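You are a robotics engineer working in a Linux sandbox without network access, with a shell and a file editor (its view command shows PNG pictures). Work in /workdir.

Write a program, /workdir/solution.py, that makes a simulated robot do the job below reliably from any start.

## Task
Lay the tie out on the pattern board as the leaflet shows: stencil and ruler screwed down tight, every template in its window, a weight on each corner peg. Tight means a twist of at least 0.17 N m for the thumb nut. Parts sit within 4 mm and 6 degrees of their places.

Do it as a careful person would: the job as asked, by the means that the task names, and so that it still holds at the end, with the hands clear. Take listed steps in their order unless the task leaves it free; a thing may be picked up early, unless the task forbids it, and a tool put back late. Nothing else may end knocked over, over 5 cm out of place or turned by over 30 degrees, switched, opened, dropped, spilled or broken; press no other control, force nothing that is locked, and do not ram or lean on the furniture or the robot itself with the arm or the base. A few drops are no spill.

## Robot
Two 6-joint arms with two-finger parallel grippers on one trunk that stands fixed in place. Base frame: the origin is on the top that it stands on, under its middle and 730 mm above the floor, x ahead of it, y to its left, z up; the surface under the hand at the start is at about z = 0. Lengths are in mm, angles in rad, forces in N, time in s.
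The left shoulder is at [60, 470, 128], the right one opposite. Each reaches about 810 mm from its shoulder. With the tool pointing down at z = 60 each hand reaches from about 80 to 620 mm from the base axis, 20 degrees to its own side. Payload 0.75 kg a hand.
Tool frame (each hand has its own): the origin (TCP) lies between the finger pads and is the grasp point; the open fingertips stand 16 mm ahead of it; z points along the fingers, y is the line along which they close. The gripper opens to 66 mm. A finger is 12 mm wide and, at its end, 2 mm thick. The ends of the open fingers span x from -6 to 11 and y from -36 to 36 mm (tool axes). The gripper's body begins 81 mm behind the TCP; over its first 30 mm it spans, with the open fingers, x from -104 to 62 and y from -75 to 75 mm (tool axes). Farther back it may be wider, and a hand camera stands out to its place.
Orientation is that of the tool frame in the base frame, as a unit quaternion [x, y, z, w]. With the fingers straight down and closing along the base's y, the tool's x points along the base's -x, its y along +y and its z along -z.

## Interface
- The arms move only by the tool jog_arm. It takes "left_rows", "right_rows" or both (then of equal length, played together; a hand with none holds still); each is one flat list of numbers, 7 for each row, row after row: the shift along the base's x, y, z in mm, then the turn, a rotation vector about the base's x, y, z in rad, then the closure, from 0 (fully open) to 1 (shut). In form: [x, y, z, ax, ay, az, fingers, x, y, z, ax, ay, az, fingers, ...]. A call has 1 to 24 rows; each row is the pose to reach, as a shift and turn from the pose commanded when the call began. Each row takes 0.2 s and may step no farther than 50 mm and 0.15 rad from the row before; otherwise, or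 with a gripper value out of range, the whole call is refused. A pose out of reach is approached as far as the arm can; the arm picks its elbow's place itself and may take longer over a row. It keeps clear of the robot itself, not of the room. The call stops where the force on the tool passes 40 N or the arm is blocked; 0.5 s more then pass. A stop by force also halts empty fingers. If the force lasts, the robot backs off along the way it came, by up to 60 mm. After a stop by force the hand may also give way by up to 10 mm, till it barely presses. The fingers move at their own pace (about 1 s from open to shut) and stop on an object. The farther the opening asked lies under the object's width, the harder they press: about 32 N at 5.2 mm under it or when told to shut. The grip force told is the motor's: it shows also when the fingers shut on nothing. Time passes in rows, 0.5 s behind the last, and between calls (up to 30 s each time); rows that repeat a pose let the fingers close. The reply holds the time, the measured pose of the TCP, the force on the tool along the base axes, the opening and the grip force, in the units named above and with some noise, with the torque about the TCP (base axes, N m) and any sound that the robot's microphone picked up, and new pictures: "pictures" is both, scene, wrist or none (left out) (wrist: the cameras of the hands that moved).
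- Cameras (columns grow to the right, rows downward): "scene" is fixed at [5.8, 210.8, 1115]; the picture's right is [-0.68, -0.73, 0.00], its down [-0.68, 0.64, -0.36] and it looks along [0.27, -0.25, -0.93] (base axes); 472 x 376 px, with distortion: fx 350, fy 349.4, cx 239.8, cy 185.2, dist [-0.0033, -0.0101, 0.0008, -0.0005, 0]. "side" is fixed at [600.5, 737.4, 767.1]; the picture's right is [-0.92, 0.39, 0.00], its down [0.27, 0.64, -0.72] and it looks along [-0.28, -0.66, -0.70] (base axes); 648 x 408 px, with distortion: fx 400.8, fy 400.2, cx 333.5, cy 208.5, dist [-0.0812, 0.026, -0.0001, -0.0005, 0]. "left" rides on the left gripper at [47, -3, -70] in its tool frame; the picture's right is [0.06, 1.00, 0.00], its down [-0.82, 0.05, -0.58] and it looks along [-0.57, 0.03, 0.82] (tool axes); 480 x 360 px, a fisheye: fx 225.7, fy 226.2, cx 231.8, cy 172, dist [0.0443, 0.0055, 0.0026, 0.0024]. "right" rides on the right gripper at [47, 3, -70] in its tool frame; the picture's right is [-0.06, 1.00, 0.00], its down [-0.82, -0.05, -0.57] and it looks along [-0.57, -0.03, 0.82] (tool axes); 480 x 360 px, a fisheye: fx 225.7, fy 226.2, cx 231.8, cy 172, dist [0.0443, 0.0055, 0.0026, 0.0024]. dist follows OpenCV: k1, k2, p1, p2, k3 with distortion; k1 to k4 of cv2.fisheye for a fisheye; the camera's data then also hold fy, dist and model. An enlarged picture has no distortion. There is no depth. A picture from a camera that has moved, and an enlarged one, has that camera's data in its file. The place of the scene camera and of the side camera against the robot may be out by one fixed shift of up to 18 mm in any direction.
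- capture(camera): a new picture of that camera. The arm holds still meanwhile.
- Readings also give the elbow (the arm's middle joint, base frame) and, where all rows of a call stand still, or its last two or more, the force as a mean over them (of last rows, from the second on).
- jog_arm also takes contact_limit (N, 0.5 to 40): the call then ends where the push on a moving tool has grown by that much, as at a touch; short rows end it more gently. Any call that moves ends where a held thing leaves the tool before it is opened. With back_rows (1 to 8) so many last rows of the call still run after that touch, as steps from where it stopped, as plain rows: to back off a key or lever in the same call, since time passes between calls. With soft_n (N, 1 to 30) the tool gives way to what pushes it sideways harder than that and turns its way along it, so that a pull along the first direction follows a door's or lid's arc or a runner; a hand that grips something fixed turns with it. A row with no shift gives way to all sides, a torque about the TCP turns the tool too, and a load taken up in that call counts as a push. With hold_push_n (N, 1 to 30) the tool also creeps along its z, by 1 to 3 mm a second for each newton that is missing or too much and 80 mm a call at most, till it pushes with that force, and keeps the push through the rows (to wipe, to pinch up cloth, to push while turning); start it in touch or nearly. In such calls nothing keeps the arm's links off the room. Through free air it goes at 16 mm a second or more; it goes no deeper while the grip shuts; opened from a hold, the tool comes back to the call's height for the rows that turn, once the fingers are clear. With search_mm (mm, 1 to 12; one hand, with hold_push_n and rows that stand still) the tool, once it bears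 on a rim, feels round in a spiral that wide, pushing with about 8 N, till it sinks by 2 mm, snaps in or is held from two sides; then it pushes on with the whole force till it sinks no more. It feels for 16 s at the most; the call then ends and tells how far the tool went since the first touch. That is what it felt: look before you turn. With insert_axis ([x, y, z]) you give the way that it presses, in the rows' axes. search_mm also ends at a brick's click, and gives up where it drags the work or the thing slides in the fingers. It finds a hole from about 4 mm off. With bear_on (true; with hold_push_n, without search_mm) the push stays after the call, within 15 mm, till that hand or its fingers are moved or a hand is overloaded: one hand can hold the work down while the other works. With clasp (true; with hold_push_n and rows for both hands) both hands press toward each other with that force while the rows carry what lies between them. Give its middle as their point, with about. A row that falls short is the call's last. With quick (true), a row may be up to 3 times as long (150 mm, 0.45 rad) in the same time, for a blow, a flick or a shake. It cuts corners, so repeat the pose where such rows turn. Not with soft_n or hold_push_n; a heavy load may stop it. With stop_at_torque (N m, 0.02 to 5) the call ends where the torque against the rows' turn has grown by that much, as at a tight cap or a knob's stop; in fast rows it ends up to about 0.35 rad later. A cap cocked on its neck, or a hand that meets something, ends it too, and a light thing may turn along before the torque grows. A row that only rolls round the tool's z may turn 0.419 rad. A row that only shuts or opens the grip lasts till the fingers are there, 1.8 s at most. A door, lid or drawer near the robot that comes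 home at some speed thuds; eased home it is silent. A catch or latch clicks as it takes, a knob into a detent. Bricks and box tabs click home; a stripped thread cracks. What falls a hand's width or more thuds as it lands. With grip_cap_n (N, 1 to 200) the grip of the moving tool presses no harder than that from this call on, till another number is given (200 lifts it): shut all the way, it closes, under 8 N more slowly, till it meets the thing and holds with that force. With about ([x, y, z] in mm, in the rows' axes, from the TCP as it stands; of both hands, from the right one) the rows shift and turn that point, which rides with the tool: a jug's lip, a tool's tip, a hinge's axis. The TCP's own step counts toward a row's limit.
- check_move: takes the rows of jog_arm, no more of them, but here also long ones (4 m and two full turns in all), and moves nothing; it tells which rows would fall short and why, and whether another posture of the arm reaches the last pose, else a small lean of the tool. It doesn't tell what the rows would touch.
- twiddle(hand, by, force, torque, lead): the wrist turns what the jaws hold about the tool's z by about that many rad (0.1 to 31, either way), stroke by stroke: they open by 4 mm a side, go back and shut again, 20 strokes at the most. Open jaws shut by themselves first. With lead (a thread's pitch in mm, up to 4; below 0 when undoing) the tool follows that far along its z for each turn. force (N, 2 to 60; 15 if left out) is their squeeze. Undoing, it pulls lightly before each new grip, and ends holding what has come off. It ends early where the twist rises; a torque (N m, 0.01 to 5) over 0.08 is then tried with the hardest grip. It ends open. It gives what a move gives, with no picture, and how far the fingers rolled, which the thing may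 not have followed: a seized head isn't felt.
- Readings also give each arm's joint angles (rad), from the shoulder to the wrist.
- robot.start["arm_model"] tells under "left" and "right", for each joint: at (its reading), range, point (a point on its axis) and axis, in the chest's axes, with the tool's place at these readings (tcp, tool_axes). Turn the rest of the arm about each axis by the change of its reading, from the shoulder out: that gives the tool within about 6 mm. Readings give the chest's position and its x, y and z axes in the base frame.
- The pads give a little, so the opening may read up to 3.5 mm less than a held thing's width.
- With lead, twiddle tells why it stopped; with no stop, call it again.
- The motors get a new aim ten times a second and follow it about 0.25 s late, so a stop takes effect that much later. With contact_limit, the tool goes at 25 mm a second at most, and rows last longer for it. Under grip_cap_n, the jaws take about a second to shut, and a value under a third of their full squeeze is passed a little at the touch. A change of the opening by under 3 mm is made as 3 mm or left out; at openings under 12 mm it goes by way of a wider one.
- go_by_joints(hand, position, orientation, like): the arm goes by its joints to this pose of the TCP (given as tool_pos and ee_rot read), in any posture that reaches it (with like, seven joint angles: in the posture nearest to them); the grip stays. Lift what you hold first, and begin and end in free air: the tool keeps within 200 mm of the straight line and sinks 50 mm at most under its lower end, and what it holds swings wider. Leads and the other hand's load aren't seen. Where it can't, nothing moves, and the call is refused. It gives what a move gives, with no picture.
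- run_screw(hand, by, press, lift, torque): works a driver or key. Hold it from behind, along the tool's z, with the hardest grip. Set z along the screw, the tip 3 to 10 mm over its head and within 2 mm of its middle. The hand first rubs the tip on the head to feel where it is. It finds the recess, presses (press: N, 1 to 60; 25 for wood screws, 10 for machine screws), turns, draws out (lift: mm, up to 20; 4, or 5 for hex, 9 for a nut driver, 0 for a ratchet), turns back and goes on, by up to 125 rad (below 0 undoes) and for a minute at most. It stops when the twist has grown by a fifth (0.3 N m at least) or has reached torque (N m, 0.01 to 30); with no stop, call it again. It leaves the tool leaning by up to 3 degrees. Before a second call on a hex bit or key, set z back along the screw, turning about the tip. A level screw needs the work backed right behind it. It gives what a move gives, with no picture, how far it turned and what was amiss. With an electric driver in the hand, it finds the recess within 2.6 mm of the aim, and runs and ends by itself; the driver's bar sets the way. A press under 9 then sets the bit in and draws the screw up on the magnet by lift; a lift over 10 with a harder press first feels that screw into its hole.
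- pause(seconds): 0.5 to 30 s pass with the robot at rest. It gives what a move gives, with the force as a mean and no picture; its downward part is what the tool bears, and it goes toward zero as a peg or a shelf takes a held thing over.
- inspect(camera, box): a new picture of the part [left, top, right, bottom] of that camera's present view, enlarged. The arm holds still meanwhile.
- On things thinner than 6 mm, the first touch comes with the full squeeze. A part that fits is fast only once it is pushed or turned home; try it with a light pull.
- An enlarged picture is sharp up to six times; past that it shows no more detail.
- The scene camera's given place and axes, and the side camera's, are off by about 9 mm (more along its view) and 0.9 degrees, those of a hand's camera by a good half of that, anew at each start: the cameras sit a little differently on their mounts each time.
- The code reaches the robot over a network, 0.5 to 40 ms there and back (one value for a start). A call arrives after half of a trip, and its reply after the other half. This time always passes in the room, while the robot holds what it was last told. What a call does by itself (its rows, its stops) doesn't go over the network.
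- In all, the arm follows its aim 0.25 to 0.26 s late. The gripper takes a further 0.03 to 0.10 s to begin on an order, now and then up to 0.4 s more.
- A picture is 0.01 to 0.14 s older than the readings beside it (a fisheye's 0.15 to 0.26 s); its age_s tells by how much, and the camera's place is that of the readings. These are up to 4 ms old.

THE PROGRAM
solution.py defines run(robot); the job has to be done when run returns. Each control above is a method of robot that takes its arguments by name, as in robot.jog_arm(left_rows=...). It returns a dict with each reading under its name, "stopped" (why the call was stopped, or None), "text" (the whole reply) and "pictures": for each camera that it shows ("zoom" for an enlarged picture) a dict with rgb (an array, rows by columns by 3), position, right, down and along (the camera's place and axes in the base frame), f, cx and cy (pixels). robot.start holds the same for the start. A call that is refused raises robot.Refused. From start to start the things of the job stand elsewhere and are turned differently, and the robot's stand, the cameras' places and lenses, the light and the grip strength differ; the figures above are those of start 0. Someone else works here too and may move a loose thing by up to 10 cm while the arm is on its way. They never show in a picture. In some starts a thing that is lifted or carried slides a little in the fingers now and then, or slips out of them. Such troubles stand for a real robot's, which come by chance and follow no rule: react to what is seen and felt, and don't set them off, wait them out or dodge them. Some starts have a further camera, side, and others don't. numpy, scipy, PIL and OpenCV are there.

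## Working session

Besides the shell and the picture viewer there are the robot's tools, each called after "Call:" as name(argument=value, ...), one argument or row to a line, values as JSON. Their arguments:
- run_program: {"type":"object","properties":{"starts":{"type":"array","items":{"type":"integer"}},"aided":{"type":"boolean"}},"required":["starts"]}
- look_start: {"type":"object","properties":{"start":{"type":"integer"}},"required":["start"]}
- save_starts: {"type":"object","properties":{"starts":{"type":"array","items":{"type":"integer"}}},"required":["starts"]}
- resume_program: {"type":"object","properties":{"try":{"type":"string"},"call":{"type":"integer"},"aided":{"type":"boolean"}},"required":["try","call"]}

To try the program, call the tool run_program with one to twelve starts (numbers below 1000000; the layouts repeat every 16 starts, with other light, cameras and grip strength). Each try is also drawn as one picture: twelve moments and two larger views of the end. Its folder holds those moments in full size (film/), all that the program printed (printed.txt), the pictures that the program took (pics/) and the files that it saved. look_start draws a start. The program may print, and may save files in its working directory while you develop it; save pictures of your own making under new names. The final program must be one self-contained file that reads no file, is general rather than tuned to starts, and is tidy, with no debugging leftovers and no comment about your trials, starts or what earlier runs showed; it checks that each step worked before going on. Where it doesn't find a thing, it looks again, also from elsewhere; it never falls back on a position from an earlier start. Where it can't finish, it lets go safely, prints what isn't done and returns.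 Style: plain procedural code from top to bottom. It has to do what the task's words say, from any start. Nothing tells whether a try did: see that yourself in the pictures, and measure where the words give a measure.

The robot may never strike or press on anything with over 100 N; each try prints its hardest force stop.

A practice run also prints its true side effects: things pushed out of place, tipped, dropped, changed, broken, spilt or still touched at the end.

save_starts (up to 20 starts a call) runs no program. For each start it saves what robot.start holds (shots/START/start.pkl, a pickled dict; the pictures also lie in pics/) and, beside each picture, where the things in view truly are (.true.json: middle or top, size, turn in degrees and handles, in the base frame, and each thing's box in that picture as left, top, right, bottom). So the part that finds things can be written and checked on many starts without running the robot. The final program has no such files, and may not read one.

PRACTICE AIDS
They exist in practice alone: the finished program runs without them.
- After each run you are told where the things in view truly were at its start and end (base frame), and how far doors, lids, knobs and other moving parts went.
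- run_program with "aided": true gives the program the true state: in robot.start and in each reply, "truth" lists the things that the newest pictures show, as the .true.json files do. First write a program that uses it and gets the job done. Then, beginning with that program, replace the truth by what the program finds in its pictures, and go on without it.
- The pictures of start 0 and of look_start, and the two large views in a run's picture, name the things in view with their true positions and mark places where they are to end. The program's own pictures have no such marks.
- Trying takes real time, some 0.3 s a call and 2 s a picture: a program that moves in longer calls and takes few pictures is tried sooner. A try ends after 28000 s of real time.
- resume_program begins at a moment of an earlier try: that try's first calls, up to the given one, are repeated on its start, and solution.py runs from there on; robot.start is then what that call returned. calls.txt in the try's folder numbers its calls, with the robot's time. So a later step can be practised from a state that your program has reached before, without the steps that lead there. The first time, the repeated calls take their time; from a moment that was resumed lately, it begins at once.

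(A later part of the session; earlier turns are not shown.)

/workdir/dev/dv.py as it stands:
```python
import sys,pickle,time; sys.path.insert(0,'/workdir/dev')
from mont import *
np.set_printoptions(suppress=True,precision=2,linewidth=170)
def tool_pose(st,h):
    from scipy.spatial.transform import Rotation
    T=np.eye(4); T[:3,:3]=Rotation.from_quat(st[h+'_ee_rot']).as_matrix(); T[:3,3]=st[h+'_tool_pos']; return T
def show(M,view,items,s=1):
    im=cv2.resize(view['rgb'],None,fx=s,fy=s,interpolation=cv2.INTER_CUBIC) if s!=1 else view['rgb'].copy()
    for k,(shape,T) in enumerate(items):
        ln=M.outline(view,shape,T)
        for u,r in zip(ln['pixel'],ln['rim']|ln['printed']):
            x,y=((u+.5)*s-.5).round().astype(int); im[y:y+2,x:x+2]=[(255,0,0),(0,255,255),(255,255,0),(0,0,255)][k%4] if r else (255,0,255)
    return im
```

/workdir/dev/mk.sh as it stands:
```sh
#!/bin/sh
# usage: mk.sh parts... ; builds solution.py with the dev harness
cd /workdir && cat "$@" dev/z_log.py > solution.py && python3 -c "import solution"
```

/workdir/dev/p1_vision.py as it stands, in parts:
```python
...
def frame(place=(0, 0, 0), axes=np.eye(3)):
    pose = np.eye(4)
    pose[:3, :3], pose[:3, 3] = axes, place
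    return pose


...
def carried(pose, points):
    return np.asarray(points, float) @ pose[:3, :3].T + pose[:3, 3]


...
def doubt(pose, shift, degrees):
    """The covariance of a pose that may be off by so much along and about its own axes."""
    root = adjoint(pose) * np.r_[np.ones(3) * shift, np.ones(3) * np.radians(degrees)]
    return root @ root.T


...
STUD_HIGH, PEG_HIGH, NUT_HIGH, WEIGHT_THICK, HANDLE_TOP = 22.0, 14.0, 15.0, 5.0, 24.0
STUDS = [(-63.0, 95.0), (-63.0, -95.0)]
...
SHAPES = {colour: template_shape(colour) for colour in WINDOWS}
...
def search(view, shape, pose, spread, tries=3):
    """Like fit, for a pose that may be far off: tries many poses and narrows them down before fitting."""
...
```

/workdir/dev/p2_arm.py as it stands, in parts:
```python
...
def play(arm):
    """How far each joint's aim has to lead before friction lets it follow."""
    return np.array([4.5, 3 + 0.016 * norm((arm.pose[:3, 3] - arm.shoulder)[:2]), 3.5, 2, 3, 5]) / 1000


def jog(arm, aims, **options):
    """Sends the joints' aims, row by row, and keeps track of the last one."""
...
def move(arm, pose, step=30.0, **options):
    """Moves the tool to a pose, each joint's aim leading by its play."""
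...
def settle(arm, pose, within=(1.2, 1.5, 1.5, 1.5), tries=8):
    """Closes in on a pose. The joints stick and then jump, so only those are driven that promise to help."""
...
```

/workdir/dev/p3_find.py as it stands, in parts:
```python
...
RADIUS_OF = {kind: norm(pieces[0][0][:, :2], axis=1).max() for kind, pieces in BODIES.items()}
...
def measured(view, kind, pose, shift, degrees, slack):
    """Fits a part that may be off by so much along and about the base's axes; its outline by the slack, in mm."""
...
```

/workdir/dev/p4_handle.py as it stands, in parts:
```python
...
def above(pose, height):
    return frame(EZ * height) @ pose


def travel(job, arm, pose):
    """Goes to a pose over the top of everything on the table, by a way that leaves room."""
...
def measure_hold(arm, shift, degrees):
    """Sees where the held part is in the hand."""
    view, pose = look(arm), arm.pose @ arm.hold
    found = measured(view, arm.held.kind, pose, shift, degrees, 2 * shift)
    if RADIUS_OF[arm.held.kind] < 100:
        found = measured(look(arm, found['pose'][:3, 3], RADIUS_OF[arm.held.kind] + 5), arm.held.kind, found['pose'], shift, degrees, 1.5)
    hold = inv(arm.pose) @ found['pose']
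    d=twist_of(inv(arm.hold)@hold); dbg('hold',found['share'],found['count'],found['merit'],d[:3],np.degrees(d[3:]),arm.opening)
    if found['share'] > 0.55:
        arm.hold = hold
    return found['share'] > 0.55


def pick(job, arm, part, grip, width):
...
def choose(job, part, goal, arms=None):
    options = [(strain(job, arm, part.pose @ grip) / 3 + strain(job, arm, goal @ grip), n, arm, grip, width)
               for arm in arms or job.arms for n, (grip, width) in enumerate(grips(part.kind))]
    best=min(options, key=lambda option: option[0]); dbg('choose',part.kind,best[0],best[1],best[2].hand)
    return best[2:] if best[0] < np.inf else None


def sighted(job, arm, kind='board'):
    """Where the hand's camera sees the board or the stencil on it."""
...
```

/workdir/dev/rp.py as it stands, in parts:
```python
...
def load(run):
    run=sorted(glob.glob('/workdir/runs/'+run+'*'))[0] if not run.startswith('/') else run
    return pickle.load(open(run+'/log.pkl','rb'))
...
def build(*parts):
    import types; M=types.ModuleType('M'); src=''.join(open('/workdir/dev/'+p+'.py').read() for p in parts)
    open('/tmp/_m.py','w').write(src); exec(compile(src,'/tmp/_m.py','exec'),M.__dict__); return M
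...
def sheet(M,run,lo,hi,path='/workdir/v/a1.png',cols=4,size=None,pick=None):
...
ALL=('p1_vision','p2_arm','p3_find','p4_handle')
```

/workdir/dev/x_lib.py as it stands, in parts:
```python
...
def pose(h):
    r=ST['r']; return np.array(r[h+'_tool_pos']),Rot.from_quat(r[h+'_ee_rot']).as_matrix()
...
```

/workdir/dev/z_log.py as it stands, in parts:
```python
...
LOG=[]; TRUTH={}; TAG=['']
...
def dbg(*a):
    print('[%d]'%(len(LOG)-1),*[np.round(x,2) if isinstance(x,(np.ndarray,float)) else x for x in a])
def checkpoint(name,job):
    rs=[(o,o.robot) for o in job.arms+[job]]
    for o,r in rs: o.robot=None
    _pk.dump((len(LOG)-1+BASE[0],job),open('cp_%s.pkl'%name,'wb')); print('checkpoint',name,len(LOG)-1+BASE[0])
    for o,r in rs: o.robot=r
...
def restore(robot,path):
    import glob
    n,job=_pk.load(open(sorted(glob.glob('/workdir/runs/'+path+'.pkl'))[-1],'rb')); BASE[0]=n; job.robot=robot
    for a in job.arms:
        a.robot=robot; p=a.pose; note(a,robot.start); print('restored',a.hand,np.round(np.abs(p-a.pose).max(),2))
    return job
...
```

View /workdir/v/a1.png

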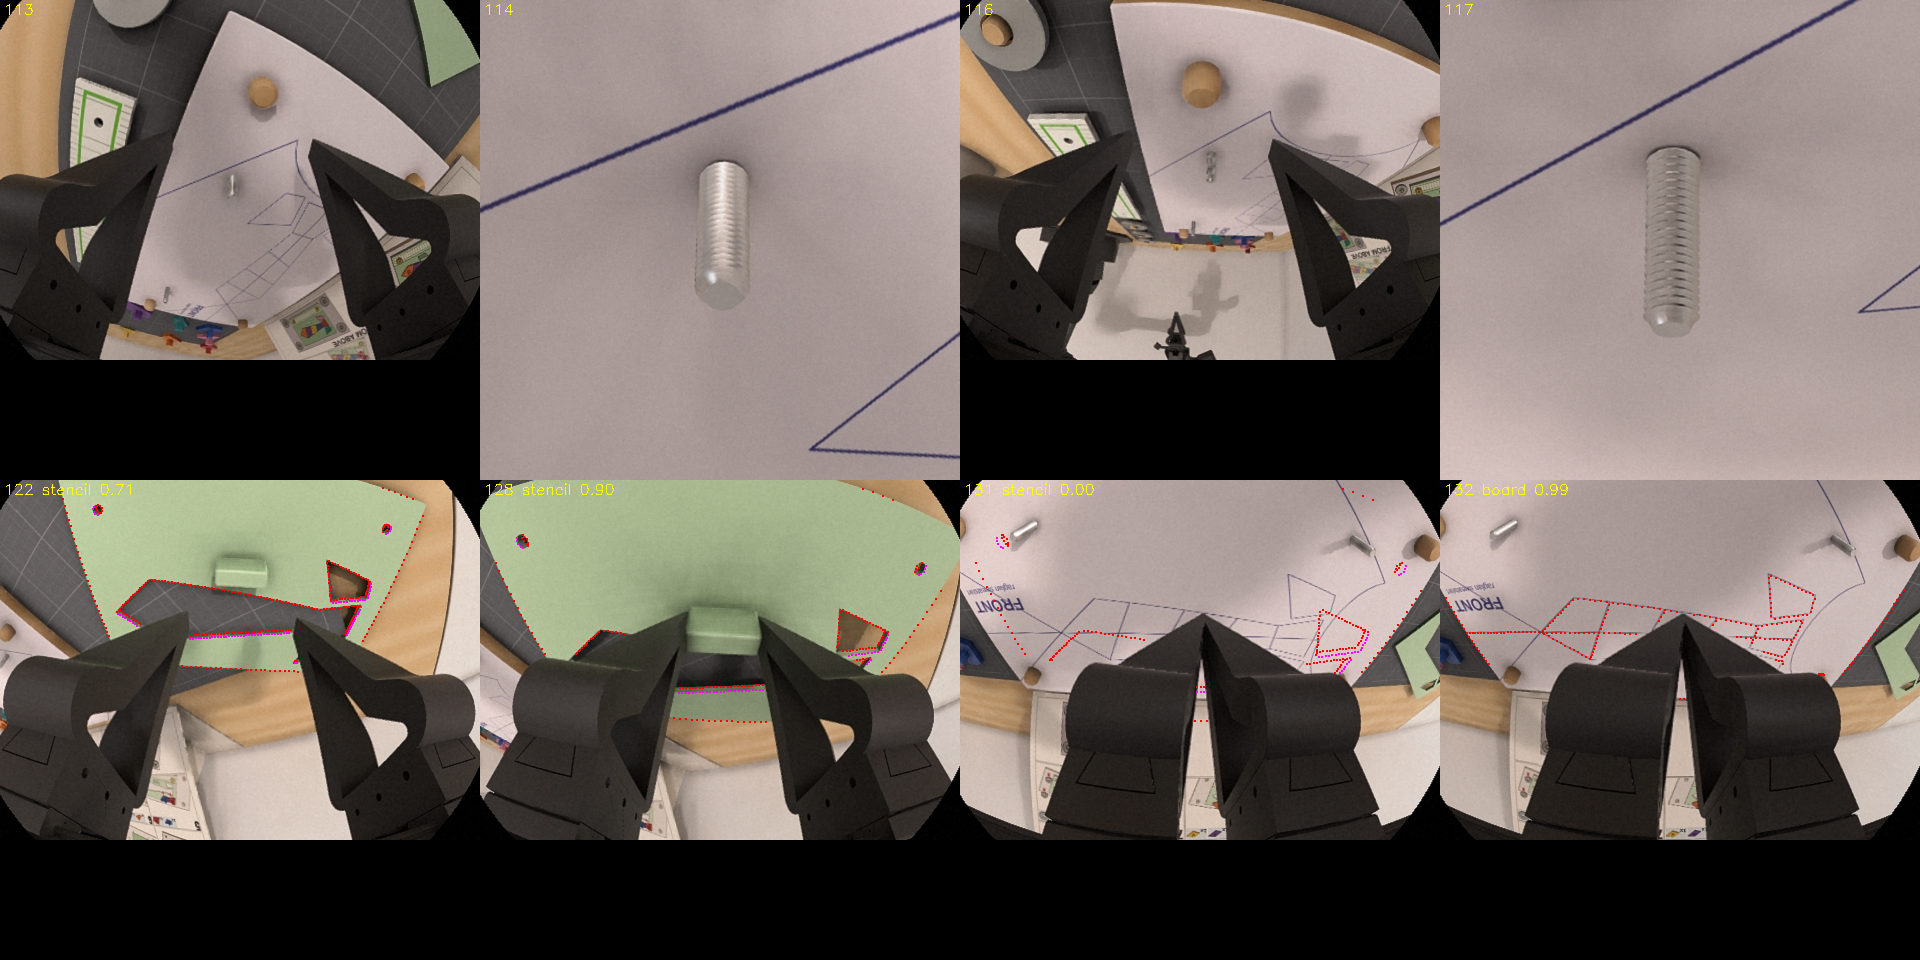

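```bash
cd /workdir && python3 - <<'EOF'
import sys; sys.path.insert(0,'dev')
from rp import *
L=load('013'); print(L[129]['r']['text'][:900]); print([ (k,v) for k,v in L[129]['r'].items() if k not in('text','pictures','truth') and 'right' not in k])
EOF
cat > dev/e8.py <<'EOF'

def run(robot):
    job=restore(robot,'013*/cp_surveyed')
    part=job.parts[0]
    for k in range(3):
        TAG[0]='pick'
        a,grip,width=choose(job,part,job.board@part.goal)
        a.held=None
        pick(job,a,part,grip,width)
        TAG[0]='carry'
        for j in range(4):
            r=move(a,above(a.pose,12),8); dbg(a.pose[2,3],a.opening,r['stopped'])
            if r['stopped']: break
        else: break
        a.held=None; move(a,above(a.pose,10))
    travel(job,a,above(job.board@part.goal@inv(a.hold),STUD_HIGH+10))
    measure_hold(a,1,2); B=sighted(job,a)
    checkpoint('over',job)
EOF
dev/mk.sh dev/p1_vision.py dev/p2_arm.py dev/p3_find.py dev/p4_handle.py dev/e8.py; sed -n 116,121p runs/013_start0/calls.txt | cut -c1-150
```

```text
time_s: 181.5
left_tool_pos: [408.2, 376.7, 95.9]
left_ee_rot: [0.285, 0.952, -0.052, 0.096]
left_ft_force: [0.6, 0.3, -1.9]
left_wrist_torque: [-0.02, -0.06, -0.03]
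left_gripper_width: 0.0
left_grasp_force: 12.8
left_joint angles: [0.195, -0.009, 0.0, 2.056, 0.152, 0.918, -0.468]
left_elbow: [116.2, 459.1, 429.0]
right_tool_pos: [318.8, -472.9, 230.5]
right_ee_rot: [-0.014, 1.0, -0.014, 0.019]
right_ft_force: [-0.9, 0.0, -0.5]
right_wrist_torque: [0.04, 0.0, 0.02]
right_gripper_width: 66.0
right_grasp_force: 0.1
right_joint angles: [0.01, -0.356, 0.0, 1.929, -0.028, 1.532, -0.017]
right_elbow: [11.1, -469.9, 430.1]
left joints allow a turn about the tool's z of: [2.443, -3.491]
chest position: [0.0, -0.1, 128.0]
chest axes: [[1.0, 0.0, 0.0], [0.0, 1.0, 0.0], [0.0, 0.0, 1.0]]
stopped in row 4 (left hand): the held thing left the tool; the commanded pose is now the measured one
[('stopped', 'stopped in row 4 (left hand): the held thing left the tool; the commanded pose is now the measured one'), ('time_s', 181.5), ('left_tool_pos', [408.2, 376.7, 95.9]), ('left_ee_rot', [0.285, 0.952, -0.052, 0.096]), ('left_ft_force', [0.6, 0.3, -1.9]), ('left_wrist_torque', [-0.02, -0.06, -0.03]), ('left_gripper_width', 0.0), ('left_grasp_force', 12.8), ('left_joint angles', [0.195, -0.009, 0.0, 2.056, 0.152, 0.918, -0.468]), ('left_elbow', [116.2, 459.1, 429.0]), ("left joints allow a turn about the tool's z of", [2.443, -3.491]), ('chest position', [0.0, -0.1, 128.0]), ('chest axes', [[1.0, 0.0, 0.0], [0.0, 1.0, 0.0], [0.0, 0.0, 1.0]]), ('stopped in row 4 (left hand)', 'the held thing left the tool; the commanded pose is now the measured one')]
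116 166.1 s capture
117 166.1 s inspect
118 167.5 s jog_arm
119 170.8 s jog_arm
120 171.8 s jog_arm
121 173.1 s jog_arm
```

Call:
resume_program(
  try="013_start0",
  call=118,
  aided=true,
)

```text
start 0: the program ran to its end; ended at 200 s after 27 calls; force stops 0; side effects: tj stencil is still touched; picture: runs/014_start0/film.png
truly, at the start (base frame, mm): pattern board middle [395.0, -10.0, 28.0], turned -90.0 degrees; tie stencil middle [427.0, 365.0, 21.0], turned -124.0 degrees; guide ruler middle [230.0, -10.0, 20.0], turned -90.0 degrees; knot template middle [510.0, -437.0, 21.0], turned -137.0 degrees; upper blade template middle [452.0, -275.0, 21.0], turned -176.0 degrees; middle blade template middle [303.0, -459.0, 19.0], turned 18.0 degrees; lower blade template middle [310.0, -260.0, 21.0], turned -100.0 degrees; tip template middle [408.0, -424.0, 21.0], turned -114.0 degrees; collar template middle [474.0, -335.0, 21.0], turned -110.0 degrees; collar template middle [391.0, -265.0, 21.0], turned -75.0 degrees; pattern weight middle [228.0, 175.0, 20.0], turned -90.0 degrees; pattern weight middle [228.0, -195.0, 20.0], turned -90.0 degrees; pattern weight middle [228.0, -285.0, 20.0], turned -90.0 degrees; pattern weight middle [228.0, -375.0, 20.0], turned -90.0 degrees; thumb nut middle [106.0, 351.0, 8.0], turned -86.0 degrees; thumb nut middle [212.0, 418.0, 17.0], turned -103.0 degrees
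truly, at the end (base frame, mm): pattern board middle [395.0, -10.0, 28.0], turned -90.0 degrees; tie stencil middle [395.0, -8.0, 67.0], turned -91.0 degrees; guide ruler middle [230.0, -10.0, 20.0], turned -90.0 degrees; knot template middle [510.0, -437.0, 21.0], turned -137.0 degrees; upper blade template middle [452.0, -275.0, 21.0], turned -176.0 degrees; middle blade template middle [303.0, -459.0, 19.0], turned 18.0 degrees; lower blade template middle [310.0, -260.0, 21.0], turned -100.0 degrees; tip template middle [408.0, -424.0, 21.0], turned -114.0 degrees; collar template middle [474.0, -335.0, 21.0], turned -110.0 degrees; collar template middle [391.0, -265.0, 21.0], turned -75.0 degrees; pattern weight middle [228.0, 175.0, 20.0], turned -90.0 degrees; pattern weight middle [228.0, -195.0, 20.0], turned -90.0 degrees; pattern weight middle [228.0, -285.0, 20.0], turned -90.0 degrees; pattern weight middle [228.0, -375.0, 20.0], turned -90.0 degrees; thumb nut middle [106.0, 351.0, 8.0], turned -86.0 degrees; thumb nut middle [212.0, 418.0, 17.0], turned -103.0 degrees
restored left 0.3
restored right 1.18
[0] choose stencil 0.54 2 left
[4] pick stencil 0.73 0.62 [424.34 364.8    6.45] [-0.61 -0.44 -1.1 ] 0.27
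[7] at grip True [0.23 0.55 0.18 0.33]
[8] closed 31.5 31.7 [0.82 0.24 0.05 0.47]
[10] hold 0.9 193 0.68 [1.05 0.08 0.03] [ 0.56 -0.31  0.1 ] 31.5
[11] 64.78 31.5 None
  [12] STOPPED stopped in row 3 (left hand): the held thing left the tool; the commanded pose is now the measured one
[12] 78.62 0.0 stopped in row 3 (left hand): the held thing left the tool; the commanded pose is now the measured one
[13] choose stencil 0.54 2 left
[15] pick stencil 0.74 0.63 [418.85 365.2    6.58] [-5.49  0.41  0.14] 0.17
[17] at grip True [0.82 0.85 0.19 0.42]
[18] closed 31.5 31.8 [1.34 0.28 0.14 0.1 ]
[20] hold 0.91 193 0.68 [ 0.7  -0.02  0.45] [-0.05 -0.21  0.27] 31.5
[21] 65.55 31.5 None
[22] 76.7 31.5 None
[23] 88.53 31.5 None
[24] 100.6 31.5 None
[26] hold 0.93 190 0.61 [-0.07 -0.07 -0.04] [ 0.09 -0.03  0.05] 31.5
[27] sighted board 0.94 30 [ 0.55 -0.11  0.56] [-0.09 -0.03  0.03]
checkpoint over 145
```

```bash
cd /workdir
cat > dev/e9.py <<'EOF'

def state(a,B):
    P=inv(B)@a.pose@a.hold
    h=carried(P,[(*s,0) for s in STUDS])-[(*s,STUD_HIGH) for s in STUDS]
    return np.round(h.ravel(),1)
def run(robot):
    job=restore(robot,'014*/cp_over'); a=job.arms[0]; part=job.parts[0]
    rng=np.random.default_rng(1)
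    B=sighted(job,a)
    for k in range(8):
        off=np.r_[rng.normal(size=2)*0.9*(k>1),0]
        goal=frame(off)@B@part.goal@inv(a.hold)
        move(a,above(goal,STUD_HIGH+3),6)
        n=len(LOG); ok=settle(a,above(goal,STUD_HIGH+3),(0.5,1.2,0.3,1.0),8); dbg('above',off[:2],ok,len(LOG)-n,state(a,B))
        base=a.angles.copy()
        for j in range(1,4):
            r=jog(a,[base+np.eye(6)[1]*(play(a)[1]+0.007*j)]*2); print('      ',state(a,B),r['left_ft_force'])
        h=a.hold; measure_hold(a,1,3); print('       now',state(a,B))
        move(a,above(a.pose,14),6); measure_hold(a,1,3)
EOF
dev/mk.sh dev/p1_vision.py dev/p2_arm.py dev/p3_find.py dev/p4_handle.py dev/e9.py
```

```text
(no output)
```

Call:
resume_program(
  try="014_start0",
  call=145,
)

```text
start 0: the program ran to its end; ended at 307 s after 113 calls; force stops 0; side effects: tj stencil is still touched; picture: runs/015_start0/film.png
truly, at the start (base frame, mm): pattern board middle [395.0, -10.0, 28.0], turned -90.0 degrees; tie stencil middle [427.0, 365.0, 21.0], turned -124.0 degrees; guide ruler middle [230.0, -10.0, 20.0], turned -90.0 degrees; knot template middle [510.0, -437.0, 21.0], turned -137.0 degrees; upper blade template middle [452.0, -275.0, 21.0], turned -176.0 degrees; middle blade template middle [303.0, -459.0, 19.0], turned 18.0 degrees; lower blade template middle [310.0, -260.0, 21.0], turned -100.0 degrees; tip template middle [408.0, -424.0, 21.0], turned -114.0 degrees; collar template middle [474.0, -335.0, 21.0], turned -110.0 degrees; collar template middle [391.0, -265.0, 21.0], turned -75.0 degrees; pattern weight middle [228.0, 175.0, 20.0], turned -90.0 degrees; pattern weight middle [228.0, -195.0, 20.0], turned -90.0 degrees; pattern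 weight middle [228.0, -285.0, 20.0], turned -90.0 degrees; pattern weight middle [228.0, -375.0, 20.0], turned -90.0 degrees; thumb nut middle [106.0, 351.0, 8.0], turned -86.0 degrees; thumb nut middle [212.0, 418.0, 17.0], turned -103.0 degrees
truly, at the end (base frame, mm): pattern board middle [395.0, -10.0, 28.0], turned -90.0 degrees; tie stencil middle [393.0, -8.0, 59.0], turned -90.0 degrees; guide ruler middle [230.0, -10.0, 20.0], turned -90.0 degrees; knot template middle [510.0, -437.0, 21.0], turned -137.0 degrees; upper blade template middle [452.0, -275.0, 21.0], turned -176.0 degrees; middle blade template middle [303.0, -459.0, 19.0], turned 17.0 degrees; lower blade template middle [310.0, -260.0, 21.0], turned -100.0 degrees; tip template middle [408.0, -424.0, 21.0], turned -114.0 degrees; collar template middle [474.0, -335.0, 21.0], turned -110.0 degrees; collar template middle [390.0, -265.0, 21.0], turned -75.0 degrees; pattern weight middle [228.0, 175.0, 20.0], turned -90.0 degrees; pattern weight middle [228.0, -195.0, 20.0], turned -90.0 degrees; pattern weight middle [228.0, -285.0, 20.0], turned -90.0 degrees; pattern weight middle [228.0, -375.0, 20.0], turned -90.0 degrees; thumb nut middle [106.0, 351.0, 8.0], turned -86.0 degrees; thumb nut middle [212.0, 418.0, 17.0], turned -103.0 degrees
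0.13 -0.24 -0.67] [1.4  4.53 0.94] 31.6
[36] above [0.81 0.4 ] True 4 [0.9 0.4 3.3 1.1 0.4 3.1]
       [ 0.8 -0.1  0.9  0.9 -0.1  0.6] [-0.2, 1.4, -0.4]
       [ 0.8  0.  -0.   0.9  0.  -0.3] [0.4, -1.1, 5.8]
       [ 1.3 -0.1 -0.2  1.3 -0.1 -0.4] [-2.5, 4.4, 3.4]
[40] hold 0.08 16 0.04 [ 0.3  -0.4  -0.84] [-0.53 -1.15 -1.63] 31.5
       now [ 1.3 -0.1 -0.2  1.3 -0.1 -0.4]
[42] hold 0.09 17 0.05 [ 0.52 -0.37 -0.71] [-0.56 -1.19 -1.48] 31.5
[51] above [-0.48  0.52] True 8 [-1.2  0.9  3.4 -0.8  0.9  1.6]
       [-0.6 -0.2  1.2 -0.9 -0.2  0.4] [-1.9, 3.8, 0.4]
       [-0.8 -0.2  1.2 -0.9 -0.2 -0.2] [-3.4, 5.8, 2.4]
       [-0.1 -1.   0.7 -0.2 -1.  -0.7] [-3.4, 5.3, 3.5]
[55] hold 0.08 16 0.05 [ 0.14 -0.51 -0.94] [-0.9  -1.04 -1.71] 31.5
       now [-0.1 -1.   0.7 -0.2 -1.  -0.7]
[57] hold 0.09 16 0.05 [ 0.64 -0.51 -0.92] [-0.71 -1.15 -1.38] 31.5
[63] above [0.33 0.26] True 5 [ 0.5  0.3  2.7 -0.1  0.3  2.3]
       [-0.3  0.3  2.9 -0.9  0.3  2.2] [-0.9, 1.8, -1.2]
       [ 0.3  0.1  0.8 -0.3  0.1  0. ] [-0.3, 1.1, 0.3]
       [ 0.4  0.   0.4 -0.3  0.   0. ] [-0.5, -0.1, 3.0]
[67] hold 0.08 15 0.04 [ 0.52 -0.5  -1.01] [-0.74 -0.87 -1.28] 31.5
       now [ 0.4  0.   0.4 -0.3  0.   0. ]
[69] hold 0.08 16 0.05 [ 0.45 -0.51 -1.02] [-0.7  -1.07 -1.38] 31.5
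[78] above [0.03 0.49] False 8 [-0.6  2.2  0.8 -0.6  2.2  0.6]
       [-0.8  1.8 -0.2 -1.   1.8 -0. ] [-2.6, 3.8, 0.3]
       [ 0.3  1.5 -0.3 -0.2  1.5 -0.2] [0.3, -2.5, 7.3]
       [ 0.3  1.4 -0.3 -0.2  1.4 -0.2] [0.7, -3.1, 10.0]
[82] hold 0.08 15 0.05 [ 0.43 -0.4  -0.93] [-0.23 -1.   -1.27] 31.5
       now [ 0.3  1.4 -0.3 -0.2  1.4 -0.2]
[84] hold 0.09 18 0.05 [ 0.55 -0.36 -0.68] [-0.41 -0.94 -1.39] 31.5
[93] above [-0.66 -0.15] False 8 [-0.5 -0.2  2.7 -2.  -0.2  3.4]
       [-0.6 -0.8  0.9 -1.4 -0.8  1.6] [-1.5, 1.6, -1.2]
       [-0.2 -0.4 -0.2 -1.3 -0.4 -0.2] [0.5, -1.1, 5.7]
       [-0.1 -0.8 -0.2 -0.8 -0.8 -0.2] [-2.1, 3.1, 6.0]
[97] hold 0.09 16 0.05 [-0.38 -0.7  -0.63] [-0.53 -1.17 -2.29] 31.5
       now [-0.1 -0.8 -0.2 -0.8 -0.8 -0.2]
[99] hold 0.09 17 0.05 [ 0.38 -0.48 -0.99] [-0.31 -1.14 -1.26] 31.5
[107] above [-0.43  0.54] True 7 [-1.1  0.2  2.8 -0.8  0.2  4.1]
       [0.1 0.5 3.1 0.4 0.5 4. ] [-2.1, 2.2, -0.7]
       [-0.4  1.6  0.2 -0.   1.6 -0. ] [-3.6, 6.0, -1.4]
       [ 0.   0.7 -0.2  0.3  0.7 -0. ] [-3.2, 6.1, 1.8]
[111] hold 0.08 16 0.04 [ 0.66 -0.38 -0.65] [-0.33 -1.13 -1.18] 31.5
       now [ 0.   0.7 -0.2  0.3  0.7 -0. ]
[113] hold 0.08 16 0.05 [ 0.45 -0.26 -0.69] [-0.59 -0.92 -1.43] 31.5
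```

```bash
cd /workdir && head -26 runs/015_start0/printed.txt; cd dev; python3 -c "
from rp import *
M=build(*ALL); sheet(M,'015',0,56)"
```

```text
restored left 5.8
restored right 1.0
[1] sighted board 0.61 27 [0.71 0.18 0.26] [ 0.03 -0.03  0.05]
[10] above [0. 0.] False 8 [ 0.7  0.4  3.2 -0.4  0.4  4.5]
       [ 0.8 -0.3  2.6 -0.7 -0.3  4.3] [1.9, 2.0, -1.8]
       [ 0.9 -0.8  1.9 -0.8 -0.7  4.3] [2.7, -1.7, 3.7]
       [ 0.8 -0.7  1.  -0.5 -0.7  3.4] [-0.5, 2.7, 2.4]
[14] hold 0.11 18 0.06 [ 0.71 -1.83 -1.97] [ 1.14 -1.12 -0.38] 31.5
       now [ 0.8 -0.7  1.  -0.5 -0.7  3.4]
[16] hold 0.12 22 0.07 [-0.05 -0.2  -0.4 ] [ 2.18 -0.59  1.8 ] 31.5
[25] above [ 0. -0.] False 8 [0.5 0.3 4.7 1.3 0.4 2.8]
       [0.5 0.5 4.2 1.3 0.5 1.5] [-1.9, 6.3, 2.8]
       [ 1.1  0.3  2.4  1.9  0.4 -0.3] [-0.6, 3.7, 2.3]
       [ 2.   0.3  0.7  2.5  0.3 -2.4] [1.1, 1.8, 3.8]
[29] hold 0.08 14 0.04 [-0.2  -0.12 -0.19] [1.52 3.86 0.94] 31.6
       now [ 2.   0.3  0.7  2.5  0.3 -2.4]
[31] hold 0.1 17 0.06 [-0.13 -0.24 -0.67] [1.4  4.53 0.94] 31.6
[36] above [0.81 0.4 ] True 4 [0.9 0.4 3.3 1.1 0.4 3.1]
       [ 0.8 -0.1  0.9  0.9 -0.1  0.6] [-0.2, 1.4, -0.4]
       [ 0.8  0.  -0.   0.9  0.  -0.3] [0.4, -1.1, 5.8]
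       [ 1.3 -0.1 -0.2  1.3 -0.1 -0.4] [-2.5, 4.4, 3.4]
[40] hold 0.08 16 0.04 [ 0.3  -0.4  -0.84] [-0.53 -1.15 -1.63] 31.5
       now [ 1.3 -0.1 -0.2  1.3 -0.1 -0.4]
[42] hold 0.09 17 0.05 [ 0.52 -0.37 -0.71] [-0.56 -1.19 -1.48] 31.5
[51] above [-0.48  0.52] True 8 [-1.2  0.9  3.4 -0.8  0.9  1.6]
       [-0.6 -0.2  1.2 -0.9 -0.2  0.4] [-1.9, 3.8, 0.4]
```

View /workdir/v/a1.png

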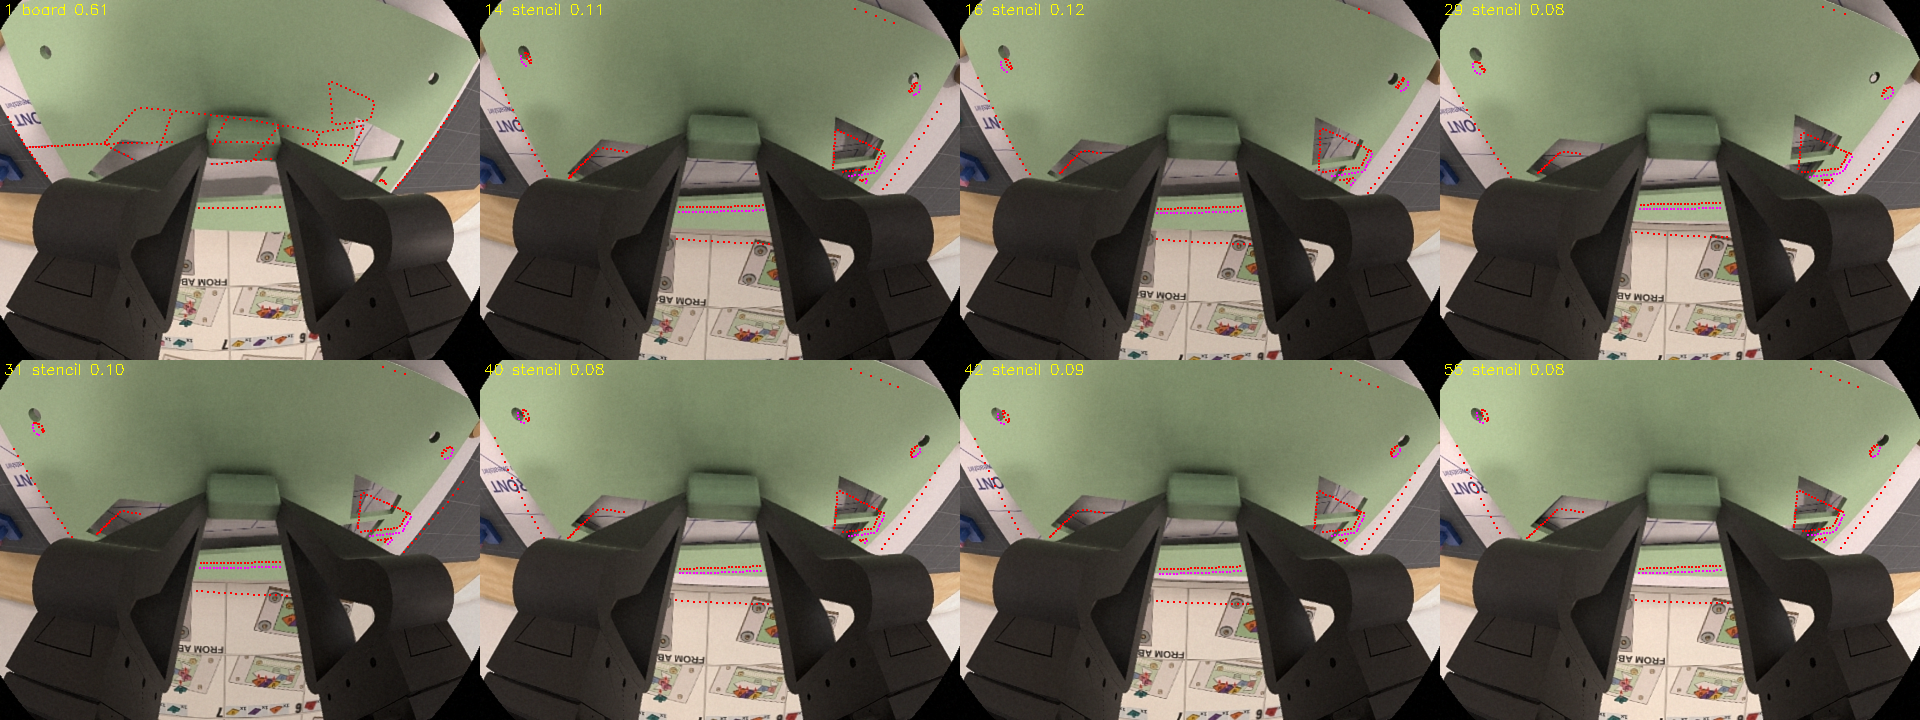

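```bash
cd /workdir && python3 - <<'EOF'
s=open('/workdir/dev/p4_handle.py').read()
def rep(a,b,n=1):
    global s
    assert s.count(a)>=1,a
    s=s.replace(a,b)
rep("""    if RADIUS_OF[arm.held.kind] < 100:
        found = measured(look""","""    if found['share'] < 0.7:
        seen = inv(view['eye']) @ pose
        found = search(view, SHAPES[arm.held.kind], seen, doubt(seen, 4, 6))
        found['pose'] = view['eye'] @ found['pose']
    if RADIUS_OF[arm.held.kind] < 100:
        found = measured(look""")
open('/workdir/dev/p4_handle.py','w').write(s)
s=open('/workdir/dev/e9.py').read()
rep("    B=sighted(job,a)\n","    move(a,above(a.pose,10)); measure_hold(a,1,2); measure_hold(a,1,2); B=sighted(job,a)\n")
rep("""move(a,above(a.pose,14),6); measure_hold(a,1,3)""","""move(a,above(a.pose,14),6)""")
open('/workdir/dev/e9.py','w').write(s)
EOF
dev/mk.sh dev/p1_vision.py dev/p2_arm.py dev/p3_find.py dev/p4_handle.py dev/e9.py
```

```text
(no output)
```

Call:
resume_program(
  try="014_start0",
  call=145,
)

```text
start 0: the program ran to its end; ended at 275 s after 79 calls; force stops 0; side effects: tj stencil is still touched; picture: runs/016_start0/film.png
truly, at the start (base frame, mm): pattern board middle [395.0, -10.0, 28.0], turned -90.0 degrees; tie stencil middle [427.0, 365.0, 21.0], turned -124.0 degrees; guide ruler middle [230.0, -10.0, 20.0], turned -90.0 degrees; knot template middle [510.0, -437.0, 21.0], turned -137.0 degrees; upper blade template middle [452.0, -275.0, 21.0], turned -176.0 degrees; middle blade template middle [303.0, -459.0, 19.0], turned 18.0 degrees; lower blade template middle [310.0, -260.0, 21.0], turned -100.0 degrees; tip template middle [408.0, -424.0, 21.0], turned -114.0 degrees; collar template middle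 [474.0, -335.0, 21.0], turned -110.0 degrees; collar template middle [391.0, -265.0, 21.0], turned -75.0 degrees; pattern weight middle [228.0, 175.0, 20.0], turned -90.0 degrees; pattern weight middle [228.0, -195.0, 20.0], turned -90.0 degrees; pattern weight middle [228.0, -285.0, 20.0], turned -90.0 degrees; pattern weight middle [228.0, -375.0, 20.0], turned -90.0 degrees; thumb nut middle [106.0, 351.0, 8.0], turned -86.0 degrees; thumb nut middle [212.0, 418.0, 17.0], turned -103.0 degrees
truly, at the end (base frame, mm): pattern board middle [395.0, -10.0, 28.0], turned -90.0 degrees; tie stencil middle [394.0, -8.0, 63.0], turned -90.0 degrees; guide ruler middle [230.0, -10.0, 20.0], turned -90.0 degrees; knot template middle [510.0, -437.0, 21.0], turned -137.0 degrees; upper blade template middle [452.0, -275.0, 21.0], turned -176.0 degrees; middle blade template middle [303.0, -459.0, 19.0], turned 18.0 degrees; lower blade template middle [310.0, -260.0, 21.0], turned -100.0 degrees; tip template middle [408.0, -424.0, 21.0], turned -114.0 degrees; collar template middle [474.0, -335.0, 21.0], turned -110.0 degrees; collar template middle [391.0, -265.0, 21.0], turned -75.0 degrees; pattern weight middle [228.0, 175.0, 20.0], turned -90.0 degrees; pattern weight middle [228.0, -195.0, 20.0], turned -90.0 degrees; pattern weight middle [228.0, -285.0, 20.0], turned -90.0 degrees; pattern weight middle [228.0, -375.0, 20.0], turned -90.0 degrees; thumb nut middle [106.0, 351.0, 8.0], turned -86.0 degrees; thumb nut middle [212.0, 418.0, 17.0], turned -103.0 degrees
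0.7]
[12] hold 0.88 212 0.6 [ 0.02  0.11 -0.06] [-0.05  0.01 -0.05] 31.5
       now [-0.3  0.7  0.5 -0.7  0.8 -3. ]
[19] above [ 0. -0.] True 5 [ 0.3 -0.1  3.4  0.5 -0.1  3.5]
       [ 1.3 -1.4  3.   1.  -1.4  3.8] [0.7, -1.7, -0.5]
       [ 0.   0.7  0.1 -0.1  0.7 -0.9] [-3.1, 5.6, -1.7]
       [-0.1  0.9 -3.8 -0.2  0.9 -5.6] [-2.8, 4.0, -1.5]
[23] hold 0.9 231 0.63 [ 0.   -0.02 -0.01] [-0.    0.04  0.  ] 31.5
       now [-0.1  0.9 -3.8 -0.2  0.9 -5.6]
[27] above [0.81 0.4 ] True 2 [0.9 0.2 3.2 1.1 0.2 3.3]
       [0.9 1.1 3.6 1.2 1.1 3. ] [-1.4, 1.5, -0.4]
       [ 1.1  1.1 -0.1  0.9  1.1 -0.8] [0.8, -3.3, -0.6]
       [ 0.8  1.2  0.1  0.6  1.2 -0.6] [-1.8, 2.7, 0.4]
[31] hold 0.86 226 0.61 [-0.02 -0.03  0.02] [-0.01  0.06  0.  ] 31.5
       now [ 0.8  1.2  0.2  0.6  1.2 -0.5]
[33] above [-0.48  0.52] True 0 [-0.2  0.1  2.5 -0.   0.1  2.6]
       [-0.7  0.6 -0.4 -0.6  0.6 -0.3] [2.1, -3.6, -1.5]
       [-0.7  0.8 -0.3 -0.6  0.8 -0.5] [0.4, 1.1, -1.4]
       [-0.1  0.9 -2.8 -0.4  0.9 -3.1] [-2.5, 2.5, -0.9]
[37] hold 0.88 213 0.62 [-0.05  0.05 -0.03] [-0.02  0.04 -0.04] 31.5
       now [-0.1  1.  -2.8 -0.5  1.  -3. ]
[41] above [0.33 0.26] True 2 [0.9 0.5 3.2 0.6 0.5 3.4]
       [1.4 0.8 1.  0.6 0.8 1.1] [0.6, -1.0, 0.6]
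       [ 0.3  1.7  0.5  0.5  1.7 -0.8] [-1.9, 3.4, 1.5]
       [-0.6  1.  -5.5 -0.8  1.  -7.6] [-4.0, 3.2, -1.8]
[45] hold 0.87 203 0.59 [-0.11 -0.03 -0.09] [-0.12  0.17 -0.02] 31.5
       now [-0.7  1.  -5.6 -0.9  1.  -7.3]
[55] above [0.03 0.49] False 8 [-0.4  1.7  2.9 -0.6  1.7  2. ]
       [ 0.1  1.5  2.7 -0.1  1.5  1.8] [-1.1, 1.1, -1.1]
       [-0.2  1.6  0.4 -0.4  1.7 -0.9] [-3.5, 5.2, -0.5]
       [-0.4  1.  -0.8 -0.3  1.  -1.7] [-2.8, 3.3, 0.2]
[59] hold 0.86 221 0.61 [-0.01 -0.06 -0.03] [0.   0.2  0.05] 31.5
       now [-0.4  0.9 -0.6 -0.2  0.9 -1.5]
[63] above [-0.66 -0.15] True 2 [-0.6 -0.7  3.4 -0.8 -0.7  4. ]
       [-0.7 -0.5  4.2 -0.8 -0.5  4.8] [-3.0, 4.0, -2.0]
       [-0.5 -1.   4.5 -0.7 -1.   5.5] [-0.4, 1.7, -0.8]
       [-0.4 -0.6  0.5 -0.8 -0.6  0.2] [-1.2, 2.8, -1.1]
[67] hold 0.89 229 0.61 [-0.   -0.02 -0.01] [0.   0.02 0.  ] 31.5
       now [-0.4 -0.7  0.5 -0.8 -0.7  0.3]
[74] above [-0.43  0.54] True 5 [-0.7  0.1  3.2 -0.1  0.1  3.9]
       [-1.6  1.9  0.6 -0.9  1.9 -0.7] [-3.2, 5.2, -2.4]
       [-0.6  0.8 -2.9 -0.5  0.8 -3. ] [1.0, -1.3, -0.6]
       [-0.8  0.7 -4.3 -0.7  0.7 -5.2] [-0.5, 1.3, -0.5]
[78] hold 0.88 208 0.59 [-0.09  0.09 -0.06] [-0.06  0.07 -0.09] 31.5
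       now [-0.8  0.9 -4.4 -0.9  0.9 -5. ]
```

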